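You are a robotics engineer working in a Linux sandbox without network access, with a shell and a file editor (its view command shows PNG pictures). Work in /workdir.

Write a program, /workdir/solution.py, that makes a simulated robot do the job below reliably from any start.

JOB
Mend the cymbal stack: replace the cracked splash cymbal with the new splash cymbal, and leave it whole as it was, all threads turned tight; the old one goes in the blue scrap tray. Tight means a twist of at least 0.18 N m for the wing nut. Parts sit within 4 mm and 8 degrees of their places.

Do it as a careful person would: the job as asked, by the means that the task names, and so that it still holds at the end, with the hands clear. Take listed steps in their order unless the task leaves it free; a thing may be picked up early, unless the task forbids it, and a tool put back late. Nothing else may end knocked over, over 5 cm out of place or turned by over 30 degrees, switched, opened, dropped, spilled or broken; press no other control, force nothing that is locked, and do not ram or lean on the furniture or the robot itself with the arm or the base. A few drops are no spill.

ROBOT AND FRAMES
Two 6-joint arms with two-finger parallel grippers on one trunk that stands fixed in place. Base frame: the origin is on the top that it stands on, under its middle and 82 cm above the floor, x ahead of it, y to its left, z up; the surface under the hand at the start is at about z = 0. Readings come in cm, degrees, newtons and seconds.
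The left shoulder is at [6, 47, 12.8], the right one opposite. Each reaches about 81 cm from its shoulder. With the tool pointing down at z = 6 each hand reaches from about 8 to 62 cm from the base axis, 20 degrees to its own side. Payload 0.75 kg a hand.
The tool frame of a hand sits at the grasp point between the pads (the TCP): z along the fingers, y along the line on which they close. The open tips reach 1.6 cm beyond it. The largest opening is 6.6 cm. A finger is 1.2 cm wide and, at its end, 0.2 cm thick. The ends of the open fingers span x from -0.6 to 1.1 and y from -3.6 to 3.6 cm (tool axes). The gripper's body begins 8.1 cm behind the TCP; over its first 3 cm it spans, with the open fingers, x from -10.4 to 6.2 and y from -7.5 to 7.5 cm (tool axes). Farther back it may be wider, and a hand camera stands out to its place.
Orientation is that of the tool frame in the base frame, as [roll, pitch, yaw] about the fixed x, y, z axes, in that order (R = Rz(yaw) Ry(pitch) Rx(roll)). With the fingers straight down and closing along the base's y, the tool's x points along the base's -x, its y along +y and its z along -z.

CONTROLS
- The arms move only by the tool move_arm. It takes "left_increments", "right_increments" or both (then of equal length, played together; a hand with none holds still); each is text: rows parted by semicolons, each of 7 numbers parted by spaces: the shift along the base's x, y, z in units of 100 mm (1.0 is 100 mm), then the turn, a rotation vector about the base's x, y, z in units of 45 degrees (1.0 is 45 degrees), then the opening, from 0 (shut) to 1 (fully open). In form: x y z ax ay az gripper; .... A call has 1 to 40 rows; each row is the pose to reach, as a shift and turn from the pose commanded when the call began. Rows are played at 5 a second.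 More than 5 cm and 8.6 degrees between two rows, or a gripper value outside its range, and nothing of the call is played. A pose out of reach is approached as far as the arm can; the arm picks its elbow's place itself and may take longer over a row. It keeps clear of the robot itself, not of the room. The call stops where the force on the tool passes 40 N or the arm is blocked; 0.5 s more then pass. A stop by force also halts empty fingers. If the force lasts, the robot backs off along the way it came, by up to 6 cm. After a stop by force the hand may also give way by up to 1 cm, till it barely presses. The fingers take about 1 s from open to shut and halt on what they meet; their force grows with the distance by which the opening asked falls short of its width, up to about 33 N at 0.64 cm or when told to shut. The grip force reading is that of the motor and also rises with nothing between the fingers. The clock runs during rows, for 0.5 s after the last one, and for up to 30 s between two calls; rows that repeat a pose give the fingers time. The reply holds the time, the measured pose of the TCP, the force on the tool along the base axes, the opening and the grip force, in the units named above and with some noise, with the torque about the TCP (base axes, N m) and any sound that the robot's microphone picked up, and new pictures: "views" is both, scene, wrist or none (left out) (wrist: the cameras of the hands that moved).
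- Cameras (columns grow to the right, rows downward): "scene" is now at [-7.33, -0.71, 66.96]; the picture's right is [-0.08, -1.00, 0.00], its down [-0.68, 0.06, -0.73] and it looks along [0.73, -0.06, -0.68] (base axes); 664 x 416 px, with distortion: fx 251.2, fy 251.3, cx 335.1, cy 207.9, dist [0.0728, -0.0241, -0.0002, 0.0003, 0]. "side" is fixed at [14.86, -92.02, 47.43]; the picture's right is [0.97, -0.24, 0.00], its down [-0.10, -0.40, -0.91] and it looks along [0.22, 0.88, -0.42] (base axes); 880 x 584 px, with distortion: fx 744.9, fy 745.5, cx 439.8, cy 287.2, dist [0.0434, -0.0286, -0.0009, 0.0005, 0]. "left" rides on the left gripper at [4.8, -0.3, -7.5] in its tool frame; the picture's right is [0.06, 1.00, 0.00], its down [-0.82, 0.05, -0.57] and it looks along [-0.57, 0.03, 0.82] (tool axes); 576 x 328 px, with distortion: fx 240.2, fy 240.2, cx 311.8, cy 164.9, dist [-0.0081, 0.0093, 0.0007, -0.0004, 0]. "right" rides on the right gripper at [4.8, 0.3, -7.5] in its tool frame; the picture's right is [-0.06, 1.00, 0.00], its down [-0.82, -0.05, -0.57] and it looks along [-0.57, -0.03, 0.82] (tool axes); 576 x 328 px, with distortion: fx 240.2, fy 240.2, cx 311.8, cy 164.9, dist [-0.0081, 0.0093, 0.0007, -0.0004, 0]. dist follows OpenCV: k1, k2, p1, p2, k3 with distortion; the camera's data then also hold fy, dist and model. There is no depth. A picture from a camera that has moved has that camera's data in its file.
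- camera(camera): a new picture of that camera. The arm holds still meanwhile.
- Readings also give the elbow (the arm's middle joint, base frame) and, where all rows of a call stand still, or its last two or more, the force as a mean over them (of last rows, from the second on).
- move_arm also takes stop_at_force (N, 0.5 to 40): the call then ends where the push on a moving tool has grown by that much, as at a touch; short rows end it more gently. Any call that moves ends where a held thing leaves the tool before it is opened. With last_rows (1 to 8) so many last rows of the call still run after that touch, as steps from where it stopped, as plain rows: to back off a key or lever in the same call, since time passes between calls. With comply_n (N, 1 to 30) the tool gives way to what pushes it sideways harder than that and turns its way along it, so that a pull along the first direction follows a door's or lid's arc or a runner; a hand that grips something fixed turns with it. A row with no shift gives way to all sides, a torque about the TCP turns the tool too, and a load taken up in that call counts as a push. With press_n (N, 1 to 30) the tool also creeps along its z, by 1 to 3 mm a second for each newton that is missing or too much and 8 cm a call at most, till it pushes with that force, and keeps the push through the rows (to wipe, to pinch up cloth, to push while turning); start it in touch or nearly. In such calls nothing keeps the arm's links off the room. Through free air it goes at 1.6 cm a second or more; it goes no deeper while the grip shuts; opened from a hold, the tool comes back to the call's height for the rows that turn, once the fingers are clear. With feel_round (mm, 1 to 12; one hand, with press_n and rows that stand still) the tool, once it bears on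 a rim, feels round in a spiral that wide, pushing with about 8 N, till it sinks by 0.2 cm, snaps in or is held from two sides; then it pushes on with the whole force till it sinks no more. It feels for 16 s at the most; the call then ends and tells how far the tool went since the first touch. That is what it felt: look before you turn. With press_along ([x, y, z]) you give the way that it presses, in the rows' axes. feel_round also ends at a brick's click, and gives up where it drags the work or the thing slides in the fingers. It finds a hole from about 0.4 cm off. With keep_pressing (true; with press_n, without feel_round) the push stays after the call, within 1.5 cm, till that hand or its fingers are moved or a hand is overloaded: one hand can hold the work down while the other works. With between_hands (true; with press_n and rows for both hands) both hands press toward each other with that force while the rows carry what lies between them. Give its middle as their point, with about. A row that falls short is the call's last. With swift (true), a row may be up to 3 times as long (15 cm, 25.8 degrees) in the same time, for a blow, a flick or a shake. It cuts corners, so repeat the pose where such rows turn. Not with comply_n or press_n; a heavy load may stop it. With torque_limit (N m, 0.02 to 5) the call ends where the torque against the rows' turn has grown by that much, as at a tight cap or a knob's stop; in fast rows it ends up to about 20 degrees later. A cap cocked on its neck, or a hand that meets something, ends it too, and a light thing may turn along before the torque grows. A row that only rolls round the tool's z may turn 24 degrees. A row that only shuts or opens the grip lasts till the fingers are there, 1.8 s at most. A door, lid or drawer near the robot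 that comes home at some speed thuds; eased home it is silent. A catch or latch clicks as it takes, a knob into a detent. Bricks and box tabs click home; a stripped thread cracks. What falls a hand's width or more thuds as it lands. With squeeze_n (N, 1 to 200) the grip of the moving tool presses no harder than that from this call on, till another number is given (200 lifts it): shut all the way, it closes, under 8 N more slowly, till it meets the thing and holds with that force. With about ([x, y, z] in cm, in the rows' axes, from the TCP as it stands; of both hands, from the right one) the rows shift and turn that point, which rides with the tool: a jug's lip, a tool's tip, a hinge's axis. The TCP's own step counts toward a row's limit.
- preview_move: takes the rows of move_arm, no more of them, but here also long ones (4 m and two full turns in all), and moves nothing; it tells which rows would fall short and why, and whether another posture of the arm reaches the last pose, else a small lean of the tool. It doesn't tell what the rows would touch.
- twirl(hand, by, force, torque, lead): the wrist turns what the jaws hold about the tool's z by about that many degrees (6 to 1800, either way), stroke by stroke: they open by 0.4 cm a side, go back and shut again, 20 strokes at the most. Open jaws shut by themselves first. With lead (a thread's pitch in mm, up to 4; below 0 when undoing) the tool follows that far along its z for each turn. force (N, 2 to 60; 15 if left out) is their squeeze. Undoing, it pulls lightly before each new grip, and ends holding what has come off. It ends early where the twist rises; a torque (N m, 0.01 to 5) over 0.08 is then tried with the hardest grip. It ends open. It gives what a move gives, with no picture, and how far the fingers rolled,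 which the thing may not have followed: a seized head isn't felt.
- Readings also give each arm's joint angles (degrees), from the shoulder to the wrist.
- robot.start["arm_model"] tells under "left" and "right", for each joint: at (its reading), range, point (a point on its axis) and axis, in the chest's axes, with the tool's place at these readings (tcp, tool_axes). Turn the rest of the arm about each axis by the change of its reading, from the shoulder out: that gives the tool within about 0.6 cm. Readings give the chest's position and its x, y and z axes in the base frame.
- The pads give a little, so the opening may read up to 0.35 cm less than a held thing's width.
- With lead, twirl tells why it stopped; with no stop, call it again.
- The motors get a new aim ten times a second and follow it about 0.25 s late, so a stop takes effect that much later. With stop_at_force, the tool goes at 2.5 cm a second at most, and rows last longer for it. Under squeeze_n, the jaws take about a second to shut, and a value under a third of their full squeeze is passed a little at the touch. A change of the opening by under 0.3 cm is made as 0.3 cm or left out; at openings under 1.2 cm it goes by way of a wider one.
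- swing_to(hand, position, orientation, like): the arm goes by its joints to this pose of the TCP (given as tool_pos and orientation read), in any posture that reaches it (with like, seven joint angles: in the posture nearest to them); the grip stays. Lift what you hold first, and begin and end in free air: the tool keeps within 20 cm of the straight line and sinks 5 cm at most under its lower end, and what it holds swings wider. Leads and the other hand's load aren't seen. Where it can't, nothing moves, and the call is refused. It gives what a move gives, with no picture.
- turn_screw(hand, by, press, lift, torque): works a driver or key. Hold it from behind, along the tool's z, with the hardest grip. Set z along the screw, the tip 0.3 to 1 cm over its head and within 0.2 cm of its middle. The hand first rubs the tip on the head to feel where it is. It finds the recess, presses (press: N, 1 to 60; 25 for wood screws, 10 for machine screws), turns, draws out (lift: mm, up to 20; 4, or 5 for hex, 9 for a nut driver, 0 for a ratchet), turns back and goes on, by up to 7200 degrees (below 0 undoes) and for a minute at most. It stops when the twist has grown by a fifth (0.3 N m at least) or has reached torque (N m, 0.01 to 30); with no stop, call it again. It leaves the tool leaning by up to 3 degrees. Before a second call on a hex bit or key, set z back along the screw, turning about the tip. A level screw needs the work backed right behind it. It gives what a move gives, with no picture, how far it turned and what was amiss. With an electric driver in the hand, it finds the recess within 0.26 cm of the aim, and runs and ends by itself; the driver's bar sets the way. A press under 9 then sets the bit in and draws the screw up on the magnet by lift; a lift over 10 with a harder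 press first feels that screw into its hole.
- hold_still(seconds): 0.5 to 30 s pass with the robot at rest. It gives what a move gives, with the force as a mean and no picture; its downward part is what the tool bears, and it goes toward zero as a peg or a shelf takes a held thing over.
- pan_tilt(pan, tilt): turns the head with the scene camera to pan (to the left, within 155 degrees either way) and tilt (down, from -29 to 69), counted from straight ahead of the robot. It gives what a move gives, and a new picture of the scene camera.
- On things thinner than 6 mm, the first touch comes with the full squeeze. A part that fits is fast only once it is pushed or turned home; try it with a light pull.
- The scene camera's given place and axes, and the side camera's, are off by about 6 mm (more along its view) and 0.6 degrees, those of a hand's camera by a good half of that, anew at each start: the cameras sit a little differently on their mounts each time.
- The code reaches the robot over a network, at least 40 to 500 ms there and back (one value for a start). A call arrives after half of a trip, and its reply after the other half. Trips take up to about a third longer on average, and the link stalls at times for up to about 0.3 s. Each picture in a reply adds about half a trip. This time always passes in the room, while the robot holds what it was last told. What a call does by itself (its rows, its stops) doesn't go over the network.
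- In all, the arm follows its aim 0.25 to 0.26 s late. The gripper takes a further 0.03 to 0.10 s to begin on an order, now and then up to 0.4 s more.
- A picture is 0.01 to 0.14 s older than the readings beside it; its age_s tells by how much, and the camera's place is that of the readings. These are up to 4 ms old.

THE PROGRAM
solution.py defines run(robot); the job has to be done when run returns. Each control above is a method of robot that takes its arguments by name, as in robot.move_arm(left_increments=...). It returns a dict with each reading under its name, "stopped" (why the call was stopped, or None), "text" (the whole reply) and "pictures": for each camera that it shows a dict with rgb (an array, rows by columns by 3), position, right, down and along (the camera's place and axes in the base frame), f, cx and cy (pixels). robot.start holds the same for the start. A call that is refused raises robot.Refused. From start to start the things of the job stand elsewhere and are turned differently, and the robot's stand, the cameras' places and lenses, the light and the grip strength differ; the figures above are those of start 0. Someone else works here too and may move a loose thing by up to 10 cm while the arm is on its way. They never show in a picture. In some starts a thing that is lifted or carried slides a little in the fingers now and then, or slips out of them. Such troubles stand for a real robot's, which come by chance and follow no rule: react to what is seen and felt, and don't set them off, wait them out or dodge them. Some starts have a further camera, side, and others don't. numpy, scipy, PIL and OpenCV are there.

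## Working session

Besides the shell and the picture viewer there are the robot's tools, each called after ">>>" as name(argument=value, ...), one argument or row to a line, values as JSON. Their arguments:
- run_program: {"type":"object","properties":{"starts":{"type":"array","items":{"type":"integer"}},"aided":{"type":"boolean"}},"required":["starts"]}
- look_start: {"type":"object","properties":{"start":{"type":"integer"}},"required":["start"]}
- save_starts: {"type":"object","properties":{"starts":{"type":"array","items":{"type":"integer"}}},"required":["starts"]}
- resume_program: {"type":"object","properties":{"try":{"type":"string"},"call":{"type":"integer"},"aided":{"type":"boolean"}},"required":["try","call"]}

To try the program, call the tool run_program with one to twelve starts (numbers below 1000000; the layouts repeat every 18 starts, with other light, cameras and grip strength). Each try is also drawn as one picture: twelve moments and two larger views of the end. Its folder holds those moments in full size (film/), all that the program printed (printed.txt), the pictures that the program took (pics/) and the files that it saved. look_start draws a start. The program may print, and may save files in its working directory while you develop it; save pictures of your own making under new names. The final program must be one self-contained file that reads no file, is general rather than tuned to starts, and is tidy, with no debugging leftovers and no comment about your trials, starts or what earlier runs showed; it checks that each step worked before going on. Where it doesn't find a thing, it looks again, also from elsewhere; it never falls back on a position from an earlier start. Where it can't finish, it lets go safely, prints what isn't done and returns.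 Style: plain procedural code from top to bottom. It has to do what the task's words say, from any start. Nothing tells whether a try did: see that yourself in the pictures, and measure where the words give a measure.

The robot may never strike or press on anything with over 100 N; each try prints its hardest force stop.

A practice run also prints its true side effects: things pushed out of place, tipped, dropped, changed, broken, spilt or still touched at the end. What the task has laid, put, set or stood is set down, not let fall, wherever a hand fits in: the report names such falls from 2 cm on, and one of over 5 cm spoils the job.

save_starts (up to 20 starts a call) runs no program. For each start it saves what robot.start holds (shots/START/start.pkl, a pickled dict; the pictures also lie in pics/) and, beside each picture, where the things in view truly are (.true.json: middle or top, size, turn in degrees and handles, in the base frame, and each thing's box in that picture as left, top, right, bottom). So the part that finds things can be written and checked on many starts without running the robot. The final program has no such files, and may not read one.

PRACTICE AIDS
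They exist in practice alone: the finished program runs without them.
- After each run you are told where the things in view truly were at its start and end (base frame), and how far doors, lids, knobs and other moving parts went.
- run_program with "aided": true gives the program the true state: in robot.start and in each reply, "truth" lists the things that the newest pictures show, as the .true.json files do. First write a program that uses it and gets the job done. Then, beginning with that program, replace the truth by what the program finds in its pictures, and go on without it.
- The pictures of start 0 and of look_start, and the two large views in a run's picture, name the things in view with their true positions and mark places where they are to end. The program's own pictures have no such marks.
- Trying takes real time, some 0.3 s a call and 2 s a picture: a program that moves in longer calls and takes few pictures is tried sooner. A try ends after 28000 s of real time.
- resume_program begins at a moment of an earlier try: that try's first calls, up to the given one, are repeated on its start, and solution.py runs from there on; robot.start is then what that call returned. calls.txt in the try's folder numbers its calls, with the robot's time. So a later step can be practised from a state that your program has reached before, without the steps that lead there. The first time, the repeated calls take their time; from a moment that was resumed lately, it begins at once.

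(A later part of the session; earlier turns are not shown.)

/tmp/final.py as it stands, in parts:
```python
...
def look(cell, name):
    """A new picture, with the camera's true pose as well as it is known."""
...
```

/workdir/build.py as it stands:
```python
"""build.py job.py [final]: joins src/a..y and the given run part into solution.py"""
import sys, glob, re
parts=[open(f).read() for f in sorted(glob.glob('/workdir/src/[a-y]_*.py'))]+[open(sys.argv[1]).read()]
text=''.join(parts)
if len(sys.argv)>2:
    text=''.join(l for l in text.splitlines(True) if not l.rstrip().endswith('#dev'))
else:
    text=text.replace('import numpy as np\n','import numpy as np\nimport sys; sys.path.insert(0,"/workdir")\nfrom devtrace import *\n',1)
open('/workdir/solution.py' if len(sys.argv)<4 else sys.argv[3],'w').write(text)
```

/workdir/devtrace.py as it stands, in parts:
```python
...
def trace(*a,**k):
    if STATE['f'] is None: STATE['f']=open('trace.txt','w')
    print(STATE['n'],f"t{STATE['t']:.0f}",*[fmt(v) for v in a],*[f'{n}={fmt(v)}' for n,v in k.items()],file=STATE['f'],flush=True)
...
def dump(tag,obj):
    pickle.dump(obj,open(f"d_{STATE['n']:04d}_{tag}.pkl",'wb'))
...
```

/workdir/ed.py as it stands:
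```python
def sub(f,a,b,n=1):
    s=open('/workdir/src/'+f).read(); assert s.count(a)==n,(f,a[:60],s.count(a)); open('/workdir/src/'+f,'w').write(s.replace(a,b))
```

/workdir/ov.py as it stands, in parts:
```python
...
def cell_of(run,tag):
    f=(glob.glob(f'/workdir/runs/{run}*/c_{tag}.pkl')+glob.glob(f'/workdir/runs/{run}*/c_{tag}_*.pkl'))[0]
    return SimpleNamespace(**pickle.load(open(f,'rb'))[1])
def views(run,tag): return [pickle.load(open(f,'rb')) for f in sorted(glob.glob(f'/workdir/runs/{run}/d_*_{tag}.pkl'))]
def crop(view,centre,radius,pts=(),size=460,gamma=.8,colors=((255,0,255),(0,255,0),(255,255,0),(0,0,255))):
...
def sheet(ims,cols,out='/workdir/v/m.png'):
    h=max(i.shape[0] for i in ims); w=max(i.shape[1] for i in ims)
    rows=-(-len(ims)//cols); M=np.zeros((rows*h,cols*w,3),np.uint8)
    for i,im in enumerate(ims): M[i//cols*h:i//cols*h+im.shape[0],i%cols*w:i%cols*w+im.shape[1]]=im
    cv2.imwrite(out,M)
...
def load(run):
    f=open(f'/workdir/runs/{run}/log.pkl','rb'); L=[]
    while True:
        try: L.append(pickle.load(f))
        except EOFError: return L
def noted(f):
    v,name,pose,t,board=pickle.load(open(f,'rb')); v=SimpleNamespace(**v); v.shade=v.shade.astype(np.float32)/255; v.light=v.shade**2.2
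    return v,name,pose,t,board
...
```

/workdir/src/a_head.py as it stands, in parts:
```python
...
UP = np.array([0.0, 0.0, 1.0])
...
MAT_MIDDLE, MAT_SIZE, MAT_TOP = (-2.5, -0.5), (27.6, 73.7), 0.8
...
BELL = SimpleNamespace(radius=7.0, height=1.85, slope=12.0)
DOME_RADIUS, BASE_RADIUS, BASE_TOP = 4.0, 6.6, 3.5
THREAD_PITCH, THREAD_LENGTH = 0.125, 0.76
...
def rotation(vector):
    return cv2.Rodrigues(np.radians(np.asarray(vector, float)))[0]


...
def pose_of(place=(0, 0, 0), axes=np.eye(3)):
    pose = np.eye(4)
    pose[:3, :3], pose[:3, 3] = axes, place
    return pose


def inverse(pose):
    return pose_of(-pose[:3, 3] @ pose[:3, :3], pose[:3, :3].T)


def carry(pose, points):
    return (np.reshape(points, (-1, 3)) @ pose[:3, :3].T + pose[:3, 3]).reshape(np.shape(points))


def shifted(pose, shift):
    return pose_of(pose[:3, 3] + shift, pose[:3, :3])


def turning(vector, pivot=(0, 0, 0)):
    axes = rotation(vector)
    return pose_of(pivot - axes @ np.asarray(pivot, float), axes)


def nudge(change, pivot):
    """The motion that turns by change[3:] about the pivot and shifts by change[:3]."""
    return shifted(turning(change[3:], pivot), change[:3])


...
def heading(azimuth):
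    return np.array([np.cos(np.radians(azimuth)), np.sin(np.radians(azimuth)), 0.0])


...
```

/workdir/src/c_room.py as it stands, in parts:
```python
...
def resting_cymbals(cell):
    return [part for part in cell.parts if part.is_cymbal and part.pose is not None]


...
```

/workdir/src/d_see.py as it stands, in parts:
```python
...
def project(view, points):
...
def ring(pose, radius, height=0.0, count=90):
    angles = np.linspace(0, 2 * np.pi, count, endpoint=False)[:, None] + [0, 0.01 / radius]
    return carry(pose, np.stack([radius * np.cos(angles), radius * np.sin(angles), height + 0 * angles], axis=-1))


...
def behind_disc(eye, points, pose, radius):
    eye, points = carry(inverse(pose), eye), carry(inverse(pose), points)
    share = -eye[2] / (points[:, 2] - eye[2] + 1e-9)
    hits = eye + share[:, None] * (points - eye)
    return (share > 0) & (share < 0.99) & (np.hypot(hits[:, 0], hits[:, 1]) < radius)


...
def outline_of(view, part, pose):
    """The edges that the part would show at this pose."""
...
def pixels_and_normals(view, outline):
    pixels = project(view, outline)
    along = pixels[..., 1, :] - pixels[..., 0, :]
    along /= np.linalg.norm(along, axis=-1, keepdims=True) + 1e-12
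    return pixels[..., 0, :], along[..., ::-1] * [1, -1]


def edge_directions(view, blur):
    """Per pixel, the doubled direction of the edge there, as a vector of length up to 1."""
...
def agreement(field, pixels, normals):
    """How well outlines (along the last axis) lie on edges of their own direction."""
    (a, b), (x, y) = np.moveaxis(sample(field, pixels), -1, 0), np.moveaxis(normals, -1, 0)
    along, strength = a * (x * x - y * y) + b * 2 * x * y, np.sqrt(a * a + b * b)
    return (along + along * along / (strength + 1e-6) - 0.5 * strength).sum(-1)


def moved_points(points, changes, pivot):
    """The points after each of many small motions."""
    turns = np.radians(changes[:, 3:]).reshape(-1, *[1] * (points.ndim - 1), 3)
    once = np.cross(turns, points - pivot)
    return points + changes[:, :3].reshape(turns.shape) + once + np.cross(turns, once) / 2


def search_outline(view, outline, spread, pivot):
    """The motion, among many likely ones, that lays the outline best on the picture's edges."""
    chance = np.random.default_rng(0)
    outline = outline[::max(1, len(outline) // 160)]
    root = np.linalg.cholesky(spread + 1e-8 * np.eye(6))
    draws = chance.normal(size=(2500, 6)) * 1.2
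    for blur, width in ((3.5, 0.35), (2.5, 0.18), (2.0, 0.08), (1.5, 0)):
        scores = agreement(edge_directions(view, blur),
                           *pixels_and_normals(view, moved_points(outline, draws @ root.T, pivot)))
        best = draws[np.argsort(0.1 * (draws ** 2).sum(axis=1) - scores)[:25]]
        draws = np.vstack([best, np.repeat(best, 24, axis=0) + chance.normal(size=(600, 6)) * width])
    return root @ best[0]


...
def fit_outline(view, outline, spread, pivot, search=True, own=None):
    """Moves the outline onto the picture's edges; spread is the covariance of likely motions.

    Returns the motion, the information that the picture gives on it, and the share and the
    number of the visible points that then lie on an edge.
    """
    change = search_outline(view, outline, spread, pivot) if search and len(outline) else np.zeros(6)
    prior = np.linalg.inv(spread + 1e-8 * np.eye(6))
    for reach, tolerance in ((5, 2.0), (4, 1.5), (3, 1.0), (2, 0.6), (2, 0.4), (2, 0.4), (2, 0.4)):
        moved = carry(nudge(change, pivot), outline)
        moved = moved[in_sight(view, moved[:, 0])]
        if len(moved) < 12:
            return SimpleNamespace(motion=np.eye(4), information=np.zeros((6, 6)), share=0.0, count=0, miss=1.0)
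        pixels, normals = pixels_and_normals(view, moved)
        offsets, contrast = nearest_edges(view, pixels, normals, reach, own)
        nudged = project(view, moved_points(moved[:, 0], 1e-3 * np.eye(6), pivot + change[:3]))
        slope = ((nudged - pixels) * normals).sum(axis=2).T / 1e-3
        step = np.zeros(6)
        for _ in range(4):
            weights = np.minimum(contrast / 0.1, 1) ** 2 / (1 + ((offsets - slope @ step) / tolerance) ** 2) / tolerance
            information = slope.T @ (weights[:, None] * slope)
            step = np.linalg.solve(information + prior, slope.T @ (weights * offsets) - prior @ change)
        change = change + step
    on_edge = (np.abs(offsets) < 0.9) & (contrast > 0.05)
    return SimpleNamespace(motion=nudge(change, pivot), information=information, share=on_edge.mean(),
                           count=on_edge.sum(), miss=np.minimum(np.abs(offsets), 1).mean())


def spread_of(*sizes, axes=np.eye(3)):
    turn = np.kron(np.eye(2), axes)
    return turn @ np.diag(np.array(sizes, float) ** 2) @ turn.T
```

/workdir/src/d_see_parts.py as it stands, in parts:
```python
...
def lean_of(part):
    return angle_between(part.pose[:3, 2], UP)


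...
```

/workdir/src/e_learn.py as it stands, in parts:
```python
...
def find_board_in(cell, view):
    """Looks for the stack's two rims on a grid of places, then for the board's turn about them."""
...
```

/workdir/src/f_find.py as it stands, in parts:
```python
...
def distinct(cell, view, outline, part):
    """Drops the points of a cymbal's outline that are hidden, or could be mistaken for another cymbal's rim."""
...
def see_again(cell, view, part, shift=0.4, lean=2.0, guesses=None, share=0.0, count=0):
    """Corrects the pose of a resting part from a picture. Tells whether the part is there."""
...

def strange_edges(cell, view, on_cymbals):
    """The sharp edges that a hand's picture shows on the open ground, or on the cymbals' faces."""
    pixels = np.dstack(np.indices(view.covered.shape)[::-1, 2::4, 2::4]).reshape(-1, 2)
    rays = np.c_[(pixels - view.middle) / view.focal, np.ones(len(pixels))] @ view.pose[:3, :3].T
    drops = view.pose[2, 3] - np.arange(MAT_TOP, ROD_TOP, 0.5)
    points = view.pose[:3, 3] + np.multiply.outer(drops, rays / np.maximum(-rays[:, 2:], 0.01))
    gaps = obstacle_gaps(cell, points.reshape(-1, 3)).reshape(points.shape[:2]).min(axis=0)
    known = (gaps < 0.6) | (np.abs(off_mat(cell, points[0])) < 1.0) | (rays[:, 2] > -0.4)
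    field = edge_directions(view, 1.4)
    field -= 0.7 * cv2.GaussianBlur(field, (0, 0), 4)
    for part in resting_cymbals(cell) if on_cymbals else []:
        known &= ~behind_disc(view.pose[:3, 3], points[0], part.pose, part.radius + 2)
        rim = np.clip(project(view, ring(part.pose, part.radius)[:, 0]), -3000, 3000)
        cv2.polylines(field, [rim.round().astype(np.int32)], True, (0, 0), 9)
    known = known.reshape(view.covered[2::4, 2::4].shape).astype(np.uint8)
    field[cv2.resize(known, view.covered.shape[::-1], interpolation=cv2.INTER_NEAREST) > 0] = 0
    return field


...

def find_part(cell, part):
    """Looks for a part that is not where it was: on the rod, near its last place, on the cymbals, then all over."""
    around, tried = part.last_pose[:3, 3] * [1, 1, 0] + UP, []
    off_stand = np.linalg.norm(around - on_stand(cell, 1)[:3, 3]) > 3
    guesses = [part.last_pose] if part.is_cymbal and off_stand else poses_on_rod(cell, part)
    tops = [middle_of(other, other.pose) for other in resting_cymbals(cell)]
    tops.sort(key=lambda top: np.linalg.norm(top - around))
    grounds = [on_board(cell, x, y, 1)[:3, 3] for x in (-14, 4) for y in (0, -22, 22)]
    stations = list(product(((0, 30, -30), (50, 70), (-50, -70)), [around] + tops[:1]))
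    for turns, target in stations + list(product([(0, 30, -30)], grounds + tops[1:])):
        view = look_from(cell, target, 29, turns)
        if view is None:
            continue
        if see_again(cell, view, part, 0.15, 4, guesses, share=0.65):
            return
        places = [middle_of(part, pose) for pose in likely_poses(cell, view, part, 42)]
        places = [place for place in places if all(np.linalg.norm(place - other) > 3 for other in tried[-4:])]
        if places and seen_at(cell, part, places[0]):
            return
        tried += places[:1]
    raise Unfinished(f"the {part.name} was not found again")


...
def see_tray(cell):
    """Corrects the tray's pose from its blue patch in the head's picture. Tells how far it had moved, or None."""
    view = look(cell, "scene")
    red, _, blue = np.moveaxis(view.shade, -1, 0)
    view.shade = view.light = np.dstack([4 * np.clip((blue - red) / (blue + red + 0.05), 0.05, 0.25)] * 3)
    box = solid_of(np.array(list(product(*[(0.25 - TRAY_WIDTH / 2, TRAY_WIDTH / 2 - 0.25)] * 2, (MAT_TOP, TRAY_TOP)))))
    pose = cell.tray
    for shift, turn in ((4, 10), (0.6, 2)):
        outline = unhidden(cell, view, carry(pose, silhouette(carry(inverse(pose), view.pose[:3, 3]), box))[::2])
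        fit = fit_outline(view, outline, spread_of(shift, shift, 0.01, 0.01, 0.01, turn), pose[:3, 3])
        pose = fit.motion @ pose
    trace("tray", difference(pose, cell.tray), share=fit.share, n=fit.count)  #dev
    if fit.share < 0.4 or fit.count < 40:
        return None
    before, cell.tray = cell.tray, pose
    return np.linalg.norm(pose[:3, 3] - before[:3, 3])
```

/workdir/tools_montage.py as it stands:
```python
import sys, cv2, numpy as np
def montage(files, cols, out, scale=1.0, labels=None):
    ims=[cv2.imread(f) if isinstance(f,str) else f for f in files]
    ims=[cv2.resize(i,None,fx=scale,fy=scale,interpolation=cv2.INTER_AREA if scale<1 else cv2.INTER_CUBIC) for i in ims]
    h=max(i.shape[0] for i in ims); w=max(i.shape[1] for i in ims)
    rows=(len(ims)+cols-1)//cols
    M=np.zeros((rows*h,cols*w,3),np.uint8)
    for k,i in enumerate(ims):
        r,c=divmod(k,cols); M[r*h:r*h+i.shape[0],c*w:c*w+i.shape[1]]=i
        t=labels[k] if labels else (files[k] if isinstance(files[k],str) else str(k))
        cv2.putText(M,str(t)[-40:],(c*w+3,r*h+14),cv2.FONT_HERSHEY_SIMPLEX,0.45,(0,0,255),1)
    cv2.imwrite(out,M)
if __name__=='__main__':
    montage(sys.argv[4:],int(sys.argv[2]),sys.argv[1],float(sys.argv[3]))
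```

View /workdir/v/m.png

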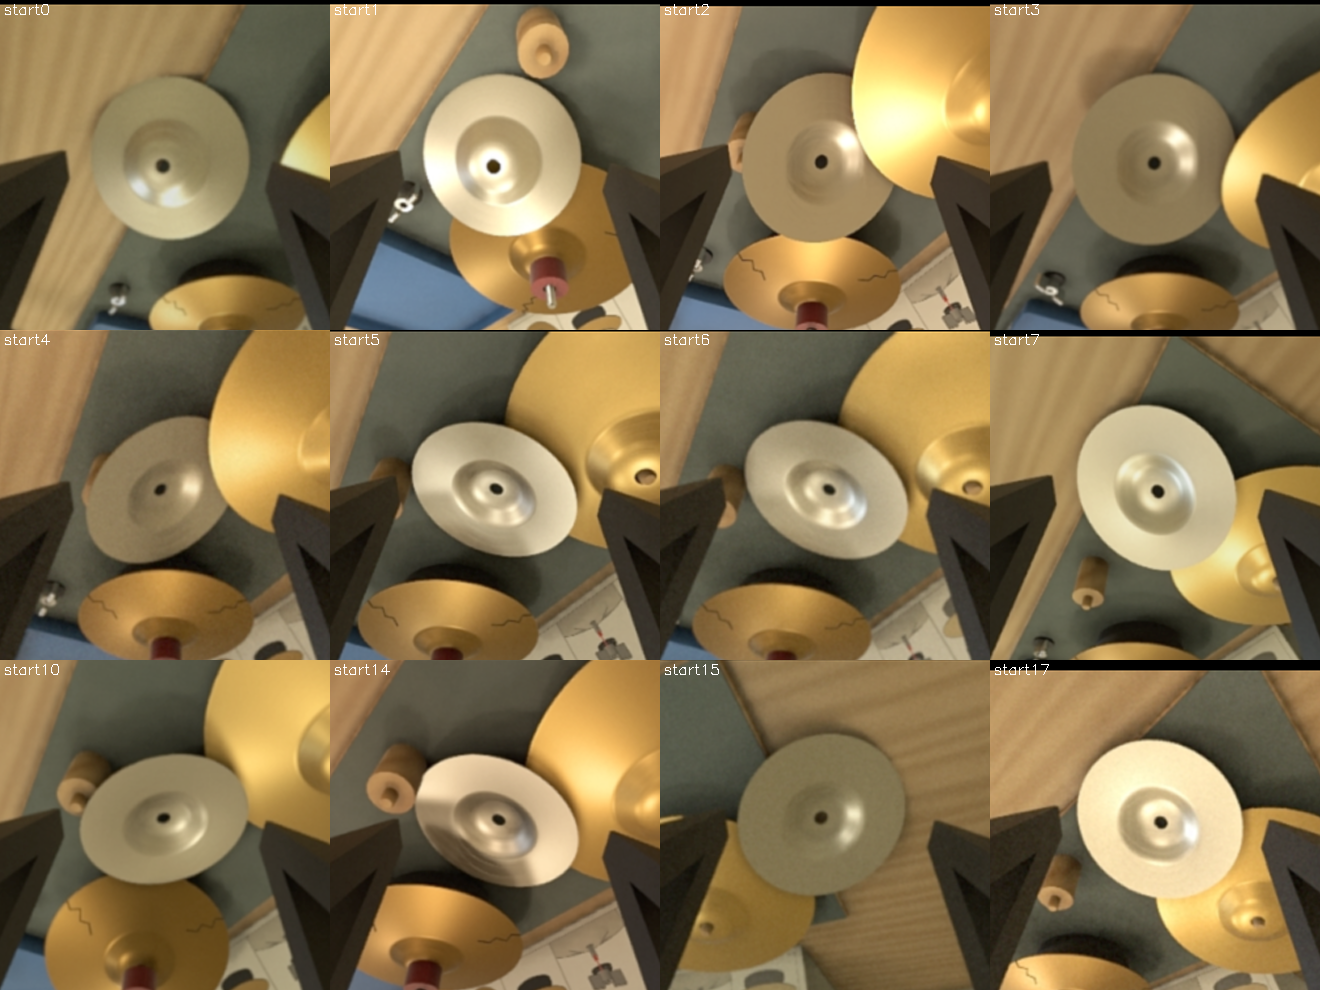

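```bash
cd /workdir && cp -r src old/src_1545 && cat > /tmp/e2.py <<'EOF'
from ed import sub
sub('d_see.py','''def search_outline(view, outline, spread, pivot):
    """The motion, among many likely ones, that lays the outline best on the picture's edges."""''',
'''def search_outline(views, outline, spread, pivot):
    """The motion, among many likely ones, that lays the outline best on the edges in these pictures."""''')
sub('d_see.py','''        scores = agreement(edge_directions(view, blur),
                           *pixels_and_normals(view, moved_points(outline, draws @ root.T, pivot)))
''','''        moved = moved_points(outline, draws @ root.T, pivot)
        scores = sum(agreement(edge_directions(view, blur), *pixels_and_normals(view, moved)) for view in views)
''')
sub('d_see.py','search_outline(view, outline, spread, pivot) if search','search_outline([view], outline, spread, pivot) if search')
sub('f_find.py','''def find_part(cell, part):''','''def likely_rims(cell, view, part):
    """Tries a cymbal's rim, level and leaning, all over the head's picture. Yields poses, the likeliest first."""
    field = edge_directions(view, 2.0)
    blank_rims(cell, view, field)
    places = np.array(list(product(np.arange(2, 62, 0.8), np.arange(-62, 62, 0.8), [MAT_TOP])))
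    leans = [np.zeros(3)] + [heading(azimuth) * tilt for tilt in (20, 38) for azimuth in range(0, 360, 45)]
    poses = [pose_of(UP * part.radius * np.sin(np.radians(np.linalg.norm(lean))), rotation(lean)) for lean in leans]
    rims = [ring(pose, part.radius, count=30) for pose in poses]
    scores = np.array([agreement(field, *pixels_and_normals(view, rim + places[:, None, None])) for rim in rims])
    for _ in range(3):
        lean, place = np.unravel_index(scores.argmax(), scores.shape)
        trace("rim guess", scores.max() / 30, carry(inverse(cell.board), places[place]), leans[lean])  #dev
        yield shifted(poses[lean], places[place])
        scores[:, np.linalg.norm(places - places[place], axis=1) < 5] = -np.inf


def see_fallen_cymbal(cell, views, part, pose):
    """Fits a cymbal's rim to several pictures, as one alone leaves its lean in doubt. Its hole tells which side is up."""
    for shift, lean in ((1.5, 14), (1.0, 10), (0.3, 3)):
        spread, pivot = spread_of(shift, shift, shift, lean, lean, 0.01), pose[:3, 3]
        pose = nudge(search_outline(views, ring(pose, part.radius, count=60), spread, pivot), pivot) @ pose
    shares = []
    for view in views[1:]:
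        fit = fit_outline(view, distinct(cell, view, outline_of(view, part, pose), part), spread, pivot, search=False)
        pose, spread = fit.motion @ pose, np.linalg.inv(np.linalg.inv(spread) + 0.1 * fit.information)
        shares.append(fit.share)
    sides = [pose, pose @ turning((180, 0, 0))]
    holes = [sum(agreement(edge_directions(view, 2.0), *pixels_and_normals(view, ring(side, HOLE_RADIUS, part.entry, 20)))
                 for view in views[1:]) for side in sides]
    trace("fallen", carry(inverse(cell.board), pose[:3, 3]), pose[:3, 2], np.array(shares), np.array(holes))  #dev
    if sum(share > 0.6 for share in shares) > 1:
        part.pose = part.last_pose = sides[int(np.argmax(holes))]
    return part.pose is not None


def find_part(cell, part):''')
sub('f_find.py','''        known &= ~behind_disc(view.pose[:3, 3], points[0], part.pose, part.radius + 2)
        rim = np.clip(project(view, ring(part.pose, part.radius)[:, 0]), -3000, 3000)
        cv2.polylines(field, [rim.round().astype(np.int32)], True, (0, 0), 9)
''','''        known &= ~behind_disc(view.pose[:3, 3], points[0], part.pose, part.radius + 2)
    blank_rims(cell, view, field)
''')
sub('f_find.py','''def strange_edges(''','''def blank_rims(cell, view, field):
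    for part in resting_cymbals(cell):
        rim = np.clip(project(view, ring(part.pose, part.radius)[:, 0]), -3000, 3000)
        cv2.polylines(field, [rim.round().astype(np.int32)], True, (0, 0), 9)


def strange_edges(''')
sub('a_head.py','DOME_RADIUS, BASE_RADIUS, BASE_TOP = 4.0, 6.6, 3.5','DOME_RADIUS, HOLE_RADIUS, BASE_RADIUS, BASE_TOP = 4.0, 0.62, 6.6, 3.5')
EOF
python /tmp/e2.py; ./mx x22.py; cat > /tmp/fc.py <<'EOF'
from ov import *
import time,devtrace
S.trace=lambda *a,**k: print('   ',*[devtrace.fmt(v) for v in a],k or '') if a[0] in('rim guess','fallen') or (a[0]=='fit' and 0) else None
S.note=lambda *a,**k: None
ims=[]; out={}
for r in sorted(glob.glob('runs/079_*'),key=lambda r:int(r.split('start')[1])):
    cell=cell_of(r[5:]+'/../'+r[5:],'end') if 0 else SimpleNamespace(**pickle.load(open(r+'/c_end.pkl','rb'))[1])
    vs=[noted(f)[0] for f in sorted(glob.glob(r+'/n_*_data.pkl'))]
    for v in vs: v.light=cv2.GaussianBlur(v.shade**2.2,(0,0),.3)
    T={}
    for n,_,kw,d in load(r[5:]):
        for q in d.get('truth') or []: T[q['name']]=q
    S0=np.array([*T['cymbal stand']['centre'][:2],0]); t=T['bell cymbal']
    print(r[5:],np.array(t['centre'])-S0,t['tilt'],'new',T['new splash cymbal']['tilt'],'cr',T['cracked splash cymbal']['tilt'])
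    t0=time.time()
    ok=[see_again(cell,vs[0],o,.3,10) for o in resting_cymbals(cell)]
    g=next(likely_rims(cell,vs[0],cell.bell)); t1=time.time()
    good=see_fallen_cymbal(cell,vs,cell.bell,g)
    if good: print('    =>',carry(cell.bell.pose,UP*.95)-cell.board[:3,3]-(np.array(t['centre'])-S0),'tilt %.1f'%lean_of(cell.bell),ok,'new %.1f cr %.1f'%(lean_of(cell.new),lean_of(cell.cracked)),'%.1f %.1f'%(t1-t0,time.time()-t1))
    out[r]=cell
    ims.append(crop(vs[2],g[:3,3],16,[ring(p.pose,p.radius) for p in (cell.bell,cell.new,cell.cracked) if p.pose is not None],330))
sheet(ims,4); pickle.dump(out,open('/tmp/fallen.pkl','wb'))
EOF
cp /tmp/fc.py fc_.py; python fc_.py 2>&1 | cut -c1-170
```

```text
079_start0 [-16.8  17.7   4.2] 29 new 0 cr 0
    rim guess 1.14 [-16.25  17.39   0.8 ] [-14.14 -14.14   0.  ] 
    fallen [-16.56  17.36   3.29] [-0.34  0.35  0.87] [0.87 0.95 0.87] [87.04 -4.02] 
    => [-0.09 -0.02 -0.08] tilt 29.0 [True, True] new 0.1 cr 0.5 1.3 1.2
079_start1 [-9.4  4.   4.7] 26 new 0 cr 11
    rim guess 1.24 [-9.98  3.11  0.8 ] [ 26.87 -26.87   0.  ] 
    fallen [-9.06  3.89  3.85] [-0.41  0.17  0.9 ] [1. 1. 1.] [85.35 -5.14] 
    => [-0.04  0.06  0.  ] tilt 26.3 [True, True] new 0.3 cr 11.3 1.7 1.2
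079_start2 [-6.3 14.4  3.7] 149 new 0 cr 0
    rim guess 1.33 [ 32.14 -50.     0.8 ] [ 0. 38.  0.] 
    fallen [ 29.85 -47.53   6.98] [ 0.63 -0.1   0.77] [0.45 0.   0.  ] [-0.89 -5.6 ] 
079_start3 [-12.3  18.    3.4] 152 new 0 cr 0
    rim guess 0.92 [  6.2  -19.79   0.8 ] [ 0. 38.  0.] 
    fallen [  8.54 -25.33   4.67] [0.74 0.06 0.67] [0.32 0.   0.  ] [0.96 5.16] 
079_start4 [-7.8 14.5  3.5] 151 new 0 cr 0
    rim guess 1.32 [ 32.08 -48.68   0.8 ] [ 0. 38.  0.] 
    fallen [ 34.03 -49.51   2.12] [ 0.6  -0.09  0.79] [0.48 0.   0.  ] [6.63 7.67] 
079_start5 [-4.7 16.7  2.3] 163 new 18 cr 0
    rim guess 1.33 [ 31.57 -50.65   0.8 ] [ 0. 38.  0.] 
    fallen [ 33.01 -50.83   3.07] [ 0.64 -0.09  0.77] [0.62 0.   0.  ] [6.35 7.15] 
079_start6 [-5.1 17.3  2.3] 161 new 18 cr 0
    rim guess 1.33 [ 32.31 -50.19   0.8 ] [ 0. 38.  0.] 
    fallen [ 34.22 -45.63   2.13] [ 0.63 -0.12  0.77] [0.5 0.  0. ] [-1.67 -7.83] 
079_start7 [-11.9  25.9   2.5] 156 new 4 cr 0
    rim guess 1.33 [32.25 47.9   0.8 ] [ 0. 38.  0.] 
    fallen [31.66 44.74  5.32] [0.63 0.07 0.77] [0.   0.28 0.  ] [ 0.09 10.17] 
079_start10 [-5.4 13.2  3.3] 165 new 16 cr 27
    rim guess 1.20 [ 27.69 -31.66   0.8 ] [ 0. 38.  0.] 
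    fallen [ 30.16 -32.59   5.47] [ 0.53 -0.11  0.84] [0.36 0.   0.  ] [-7.9  -4.28] 
079_start14 [-4.1 14.5  2.3] 161 new 8 cr 0
    rim guess 1.08 [ 27.89 -49.66   0.8 ] [ 0. 38.  0.] 
    fallen [ 35.25 -48.12   1.06] [ 0.52 -0.09  0.85] [0.67 0.   0.  ] [12.58 13.79] 
079_start15 [-2.9 38.6  1.5] 161 new 10 cr 0
    rim guess 0.93 [  6.68 -24.13   0.8 ] [ 0. 38.  0.] 
    fallen [  7.34 -26.16   5.9 ] [ 0.78 -0.02  0.62] [0.   0.   0.79] [ -7.35 -11.23] 
079_start17 [-10.5  24.1   2.3] 163 new 14 cr 0
    rim guess 1.28 [-10.76  23.97   0.8 ] [ -0. -20.   0.] 
    fallen [-10.69  23.98   3.05] [-0.28 -0.06  0.96] [1.   0.98 1.  ] [-5.1  87.58] 
    => [ 0.34  0.06 -0.16] tilt 163.4 [True, True] new 14.3 cr 0.3 1.2 1.1
```

```bash
cd /workdir && cat > fc2_.py <<'EOF'
from ov import *
ims=[]
for r in sorted(glob.glob('runs/079_*'),key=lambda r:int(r.split('start')[1])):
    v,name,pose,t,board=noted(sorted(glob.glob(r+'/n_*_data.pkl'))[0])
    ims.append(crop(v,np.array(t['centre']),17,size=220))
for r in sorted(glob.glob('runs/079_*'),key=lambda r:int(r.split('start')[1])):
    v,name,pose,t,board=noted(sorted(glob.glob(r+'/n_*_data.pkl'))[0])
    f=np.linalg.norm(edge_directions(v,1.3),axis=2); v.shade=np.dstack([f]*3)
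    ims.append(crop(v,np.array(t['centre']),17,size=220,gamma=1))
sheet(ims,6)
EOF
python fc2_.py
```

```text
(no output)
```

View /workdir/v/m.png

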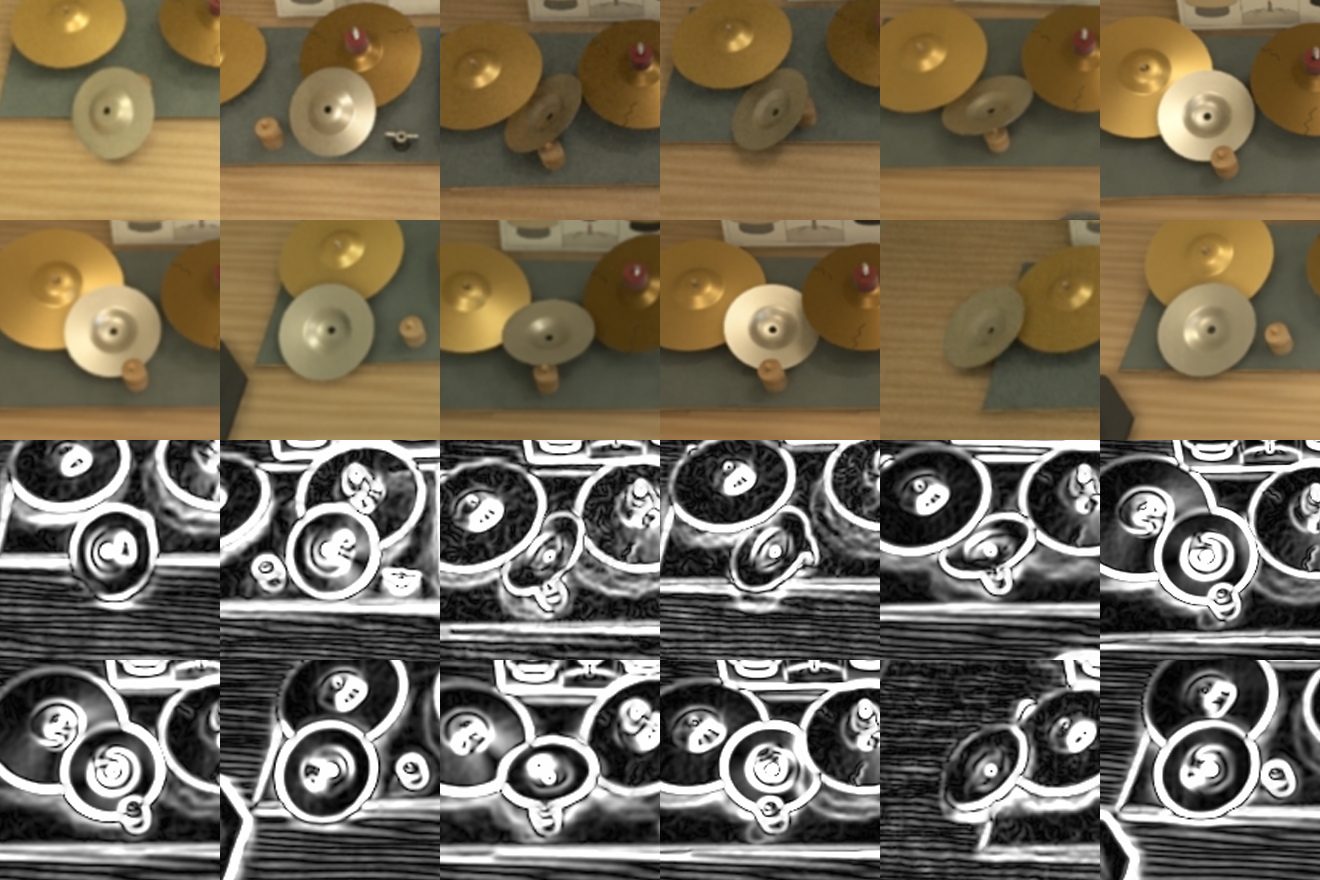

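```bash
cd /workdir && ls runs/079_start0/pics | head -8; cat > /tmp/e3.py <<'EOF'
from ed import sub
sub('f_find.py','''    field = edge_directions(view, 2.0)
    blank_rims(cell, view, field)
    places = np.array(list(product(np.arange(2, 62, 0.8)''','''    field, before = edge_directions(view, 1.6), edge_directions(cell.first_view, 1.6)
    field *= np.clip(1 - (field * before).sum(axis=2) / ((field * field).sum(axis=2) + 1e-6), 0, 1)[..., None]
    blank_rims(cell, view, field)
    places = np.array(list(product(np.arange(2, 62, 0.8)''')
sub('f_find.py','''"""Tries a cymbal's rim, level and leaning, all over the head's picture. Yields poses, the likeliest first."""''',
'''"""Tries a cymbal's rim on the edges that are new in the head's picture. Yields poses, the likeliest first."""''')
sub('e_learn.py','''        view = look(cell, "scene")
        cell.mast_top = view.pose[:3, 3] - [2, 0, 0]
        if find_board_in(cell, view):
            return view
''','''        view = cell.first_view = look(cell, "scene")
        cell.mast_top = view.pose[:3, 3] - [2, 0, 0]
        if find_board_in(cell, view):
            return
''')
EOF
python /tmp/e3.py; ./mx x22.py; python - <<'EOF'
s=open('fc_.py').read()
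s=s.replace("    T={}\n","""    T={}
    f0=sorted(glob.glob(r+'/pics/*scene.png'))[2]; im=cv2.imread(f0)[:,:,::-1].astype(np.float32)/255
    cell.first_view=SimpleNamespace(**vars(vs[0])); cell.first_view.shade=cv2.GaussianBlur(im,(0,0),.7)
""").replace("g=next(likely_rims(cell,vs[0],cell.bell))","g=list(likely_rims(cell,vs[0],cell.bell))[0]")
open('fc_.py','w').write(s)
EOF
python fc_.py 2>&1 | cut -c1-130 | grep -v "^    fallen"
```

```text
000_left.json
000_left.png
000_right.json
000_right.png
000_scene.json
000_scene.png
000_side.json
000_side.png
079_start0 [-16.8  17.7   4.2] 29 new 0 cr 0
    rim guess 0.88 [-17.05  17.39   0.8 ] [-26.87 -26.87   0.  ] 
    rim guess 0.48 [-9.87 -5.02  0.8 ] [38.  0.  0.] 
    rim guess 0.33 [-3.47 -8.22  0.8 ] [0. 0. 0.] 
    => [-0.09 -0.02 -0.08] tilt 29.0 [True, True] new 0.1 cr 0.5 1.6 1.4
079_start1 [-9.4  4.   4.7] 26 new 0 cr 11
    rim guess 1.12 [-9.98  3.11  0.8 ] [ 26.87 -26.87   0.  ] 
    rim guess 0.62 [-5.18  4.71  0.8 ] [0. 0. 0.] 
    rim guess 0.31 [4.42 5.52 0.8 ] [-14.14  14.14   0.  ] 
    => [-0.04  0.06  0.  ] tilt 26.3 [True, True] new 0.3 cr 11.3 1.9 1.4
079_start2 [-6.3 14.4  3.7] 149 new 0 cr 0
    rim guess 0.39 [-9.16 -5.71  0.8 ] [38.  0.  0.] 
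    rim guess 0.39 [-7.42 14.28  0.8 ] [-26.87  26.87   0.  ] 
    rim guess 0.30 [-4.37 -7.34  0.8 ] [0. 0. 0.] 
    => [ -2.37 -21.5    2.17] tilt 151.6 [True, True] new 3.5 cr 0.5 1.6 1.4
079_start3 [-12.3  18.    3.4] 152 new 0 cr 0
    rim guess 0.48 [-11.63  18.51   0.8 ] [-20.   0.   0.] 
    rim guess 0.29 [-9.91 -2.28  0.8 ] [-26.87 -26.87   0.  ] 
    rim guess 0.27 [6.05 5.01 0.8 ] [26.87 26.87  0.  ] 
    => [ 0.08  0.04 -0.1 ] tilt 151.6 [True, True] new 0.3 cr 0.4 1.4 1.3
079_start4 [-7.8 14.5  3.5] 151 new 0 cr 0
    rim guess 0.52 [-7.79 15.4   0.8 ] [-14.14  14.14   0.  ] 
    rim guess 0.31 [-7.04 -7.8   0.8 ] [ 26.87 -26.87   0.  ] 
    rim guess 0.25 [ 1.77 -5.42  0.8 ] [26.87 26.87  0.  ] 
    => [-0.12 -0.03 -0.18] tilt 151.6 [True, True] new 0.3 cr 0.6 1.3 1.1
079_start5 [-4.7 16.7  2.3] 163 new 18 cr 0
    rim guess 0.98 [-4.78 16.8   0.8 ] [ 14.14 -14.14   0.  ] 
    rim guess 0.40 [-8.93 -5.58  0.8 ] [38.  0.  0.] 
    rim guess 0.40 [ 0.1  28.77  0.8 ] [-20.   0.   0.] 
    => [-0.08 -0.08 -0.17] tilt 163.0 [True, True] new 18.4 cr 0.4 1.4 1.3
079_start6 [-5.1 17.3  2.3] 161 new 18 cr 0
    rim guess 0.96 [-5.55 16.87  0.8 ] [ 14.14 -14.14   0.  ] 
    rim guess 0.37 [-0.   28.89  0.8 ] [-20.   0.   0.] 
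    rim guess 0.30 [-4.79 27.27  0.8 ] [-38.   0.   0.] 
    => [ 0.07  0.   -0.1 ] tilt 161.4 [True, True] new 18.9 cr 0.5 1.7 1.4
079_start7 [-11.9  25.9   2.5] 156 new 4 cr 0
    rim guess 1.14 [-11.9   25.79   0.8 ] [ -0. -20.   0.] 
    rim guess 0.39 [-8.9  -5.43  0.8 ] [38.  0.  0.] 
    rim guess 0.34 [-15.92  22.61   0.8 ] [-38.   0.   0.] 
    => [-0.1  -0.07 -0.15] tilt 156.0 [True, False] new 0.0 cr 0.1 1.8 1.4
079_start10 [-5.4 13.2  3.3] 165 new 16 cr 27
    rim guess 0.65 [-5.07 13.97  0.8 ] [ 0. 20.  0.] 
    rim guess 0.34 [5.32 1.16 0.8 ] [14.14 14.14  0.  ] 
    rim guess 0.29 [-17.89  -9.22   0.8 ] [26.87 26.87  0.  ] 
    => [-0.04 -0.01 -0.15] tilt 165.1 [True, True] new 16.1 cr 26.8 1.9 1.3
079_start14 [-4.1 14.5  2.3] 161 new 8 cr 0
    rim guess 0.73 [-4.59 14.1   0.8 ] [20.  0.  0.] 
    rim guess 0.33 [ 0.2  15.73  0.8 ] [0. 0. 0.] 
    rim guess 0.28 [-6.15  9.28  0.8 ] [ 0. 38.  0.] 
    => [ 0.09  0.01 -0.11] tilt 161.3 [True, False] new 0.0 cr 0.3 1.5 1.4
079_start15 [-2.9 38.6  1.5] 161 new 10 cr 0
    rim guess 0.68 [-3.22 38.35  0.8 ] [-20.   0.   0.] 
    rim guess 0.33 [-9.18 -5.6   0.8 ] [38.  0.  0.] 
    rim guess 0.30 [-7.25 35.19  0.8 ] [-38.   0.   0.] 
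    => [-0.34 -0.06 -0.14] tilt 161.1 [True, True] new 10.3 cr 0.1 1.9 1.4
079_start17 [-10.5  24.1   2.3] 163 new 14 cr 0
    rim guess 1.08 [-10.76  23.97   0.8 ] [ -0. -20.   0.] 
    rim guess 0.35 [-14.73  20.73   0.8 ] [-38.   0.   0.] 
    rim guess 0.32 [-5.94 21.63  0.8 ] [ 0. 38.  0.] 
    => [ 0.34  0.06 -0.16] tilt 163.4 [True, True] new 14.3 cr 0.3 1.5 1.4
```

```bash
cd /workdir && cat ks.py | cut -c1-220; cat l.py | cut -c1-200 | head -50
```

```text
# offline kinematic simulation of the planners (no physics, no pictures)
import sys,glob,pickle,subprocess,traceback,io,contextlib,collections,time,numpy as np
from types import SimpleNamespace
subprocess.run('python build.py src/z_run.py final /workdir/lib_final.py',shell=True)
import lib_final as L
np.set_printoptions(precision=2,suppress=True,linewidth=200)
BASE=sorted(glob.glob('runs/058_start*/c_6[0-9]_*.pkl')+glob.glob('runs/058_start*/c_5[0-9]_*.pkl'))
LAYOUTS=[(28.3,0),(38.3,-10),(38.3,10),(38.3,-5),(33.3,-5),(33.3,5)]
class Refused(Exception): pass
LOG=[]; RNG=None; SLIDE=0
def caller(k=2):
    f=sys._getframe(k); return f.f_code.co_name
def play(cell,arm,path,opening=None):
    arm.angles=arm.command=np.array(path[-1]); arm.in_step=True
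    if opening is not None:
        arm.opening=opening
        if not arm.held: arm.width=6.6*opening
def settle(cell,arm,pose,*a):
    q=L.angles_for(arm,pose)
    if q is not None: play(cell,arm,[q])
    return True
def set_fingers(cell,arm,opening,**k):
    arm.opening=opening; arm.width=6.6*opening if opening>0 or caller()!='grip_wings' else 5.1
def take_hold(cell,arm,part,in_hand,widths):
    part._sag=0; arm.opening=0; arm.width=np.mean(widths); L.note_held(arm,part,in_hand); return True
def roll_hand(cell,arm,angle,*a,**k):
    arm.angles=arm.command=arm.angles+np.eye(6)[5]*L.twist_of(arm,[angle]*6)
def see_held(cell,arm):
    if SLIDE and RNG.uniform()<SLIDE:
        p=arm.held; d=RNG.normal(size=3)*[.5,0,.5,][:3]
        sag=0
        if p.is_cymbal:
            sag=RNG.uniform(0,10)-getattr(p,'_sag',0); p._sag=getattr(p,'_sag',0)+sag; sag*=-np.sign(p.in_hand[1,2]); d*=.6
        if not L.round_rod(cell,p) and np.linalg.norm(L.entry_of(cell,p)-L.UP*L.ROD_TOP)>1.2:
            p.in_hand=L.nudge(np.r_[d,-sag,RNG.normal()*6,0],(0,0,.6))@p.in_hand
        elif p.is_cymbal: p._sag-=sag*-np.sign(p.in_hand[1,2])
    return True
real_best=L.best_plan
def best_plan(cell,arm,plans,enough=2.5):
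    who=caller().replace('<genexpr>',''); who+=':'+(arm.held.name.split()[0] if arm.held else getattr(sys._getframe(1).f_locals.get('part'),'name','-').split()[0]); t=time.process_time()
    try: p=real_best(cell,arm,plans,enough)
    except L.Missed: LOG.append((who,0,time.process_time()-t)); raise
    LOG.append((who,p.room,time.process_time()-t)); return p
def fit_part(cell,view,part,guesses,*a,**k): return SimpleNamespace(good=True,share=1,count=150,pose=guesses[0].copy())
def stub():
    L.play,L.settle,L.set_fingers,L.take_hold,L.roll_hand,L.see_held,L.best_plan,L.fit_part=play,settle,set_fingers,take_hold,roll_hand,see_held,best_plan,fit_part
    L.look=lambda *a:None; L.see_stand=lambda c:None; L.see_tray=lambda c:0.0; L.get_in_step=lambda c,a:None; L.brace=lambda *a:None
    L.nut_is_firm=lambda c,a:(set_fingers(c,a,1.0),c.nut.pose[2,3]<10.93)[1]
    L.learn_from=lambda c,a,v:a.sightings.append(0)
def make(seed,place=None,yaw=0,scale=1.0):
    global RNG; RNG=rng=np.random.default_rng(seed)
    d=pickle.load(open(BASE[seed%len(BASE)],'rb'))[1]; cell=SimpleNamespace(**d); cell.robot=SimpleNamespace(Refused=Refused); cell.setbacks=0
    L.set_up_parts(cell)
    place=LAYOUTS[seed%6] if place is None else place
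    L.lay_out(cell,L.pose_of((*(np.array(place)+rng.normal(size=2)*.5),0),L.rotation(L.UP*(yaw+rng.normal()*.6))))
    for a in cell.arms.values():
        a.errors=rng.normal(size=17)*L.ERROR_SIZE*scale; a.held=None; a.opening=1.0; a.width=6.6; play(cell,a,[L.angles_for(a,L.rest_pose(a))])
    return cell,place
def job(args):
    global SLIDE
    seed,mode=args; stub(); LOG.clear(); SLIDE=.25 if 's' in mode else 0
    r=np.random.default_rng(seed+999)
    cell,place=make(seed) if 'w' not in mode else make(seed,(r.uniform(27,40),r.uniform(-11,11)),r.uniform(-5,5))
    out=io.StringIO(); end='done'
    with contextlib.redirect_stdout(out):
        try:
            for a in cell.arms.values(): a.sightings=[]; L.learn_arm(cell,a); L.stand_by(cell,a); LOG.append(('learn',len(a.sightings),0))
            L.mend(cell)
        except (L.Unfinished,L.Missed) as e: end=str(e)
        except Exception: end=traceback.format_exc()
    return seed,place,end,list(LOG),out.getvalue()
if __name__=='__main__':
    from multiprocessing import Pool
    n=int(sys.argv[1]); mode=sys.argv[2] if len(sys.argv)>2 else ''
    res=Pool(2).map(job,[(s,mode) for s in range(n)],1)
    by=collections.defaultdict(list)
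    for seed,place,end,log,out in res:
        if end!='done' or out: print(seed,np.array(place),end,dict(collections.Counter(out.splitlines())),[w for w,r,t in log if r==0][:1])
        for w,r,t in log[:40]: by[w].append((r,t))
    for w,v in by.items(): v=np.array(v); print('%-24s n %3d room'%(w,len(v)),np.percentile(v[:,0],[0,2,10,50]),'cpu max %.1f'%v[:,1].max())
# lying parts in the kinematic sim
import sys; sys.path.insert(0,'/workdir')
import ks, numpy as np, io, contextlib, collections, traceback
from multiprocessing import Pool
L=ks.L; UPR=len(sys.argv)>2
def one(seed):
    ks.stub(); ks.SLIDE=0; cell,place=ks.make(seed,scale=.4); r=np.random.default_rng(seed)
    part=cell.nut if seed%4 else cell.felt
    cell.cracked.pose=cell.tray@L.pose_of(L.UP*L.TRAY_FLOOR); cell.new.pose=L.on_stand(cell,cell.new.seat)
    if part is cell.felt:
        cell.nut.pose=L.on_board(cell,-13,-7,.8); a=cell.arms['right']; a.width=.15; a.opening=0
        L.note_held(a,cell.bell,L.inverse(L.pinch_on(cell.bell,80,90))); cell.bell.roll=90
        a.angles=a.command=L.angles_for(a,L.held_at(cell.bell,np.array([30,-32,24.]),30,35))
    part.pose=None
    poses=[p for p in L.resting_poses(cell,part) if (p[2,2]<.5)!=UPR]
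    while True:
        xy=L.on_board(cell,*(np.array([-13,1 if part is cell.felt else -7])+L.heading(r.uniform(0,360))[:2]*r.uniform(2,10)),0)[:3,3]; xy[2]=L.floor_under(cell,xy)
        if L.obstacle_gaps(cell,(xy+L.UP)[None])[0]>part.radius+.2 and np.linalg.norm(xy[:2]-cell.board[:2,3])>10.5 and xy[2]<1: break
    part.pose=L.shifted(poses[r.integers(len(poses))],xy); story=[f'{part.name} at {(xy-cell.board[:3,3])[:2].round()} lean {L.lean_of(part):.0f}']
    def find_part(cell,p):
        last=p.last_pose; story.append('lies(%.0f)'%L.angle_between(last[:3,2],L.UP))
        ps=[q for q in L.resting_poses(cell,p) if -.9<q[2,2]<.5]; q=max(ps,key=lambda q:abs(q[:3,2]@last[:3,2]) if p is cell.felt else q[:3,2]@last[:3,2])
        ps=[x for x in L.resting_poses(cell,p) if x[2,2]<-.9]; q=max(ps,key=lambda q:abs(q[:3,1]@last[:3,1])) if last[2,2]<-.9 else q; xy=L.carry(last,L.UP*1.3); xy[2]=L.floor_under(cell,xy); p.pose=L
    L.find_part=find_part
    nh=L.note_held
    def note_held(a,p,h): nh(a,p,h); p is part and story.append('grip%.0f'%L.lean_in_hand(p))
    L.note_held=note_held
    out=io.StringIO(); end='done'
    with contextlib.redirect_stdout(out):
        try: L.mend(cell)
        except L.Unfinished as e: end=str(e)
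        except Exception: end=traceback.format_exc()[-200:]
    L.note_held=nh
    return seed,place,end,' '.join(story[:9]),{k[9:50]:v for k,v in collections.Counter(out.getvalue().splitlines()).items() if 'does not stand' not in k}
R=Pool(2).map(one,range(int(sys.argv[1])),1)
for r in R:
    if r[2]!='done' or r[4]: print(*r)
print(collections.Counter((r[2]=='done',r[3].count('grip')) for r in R))
```

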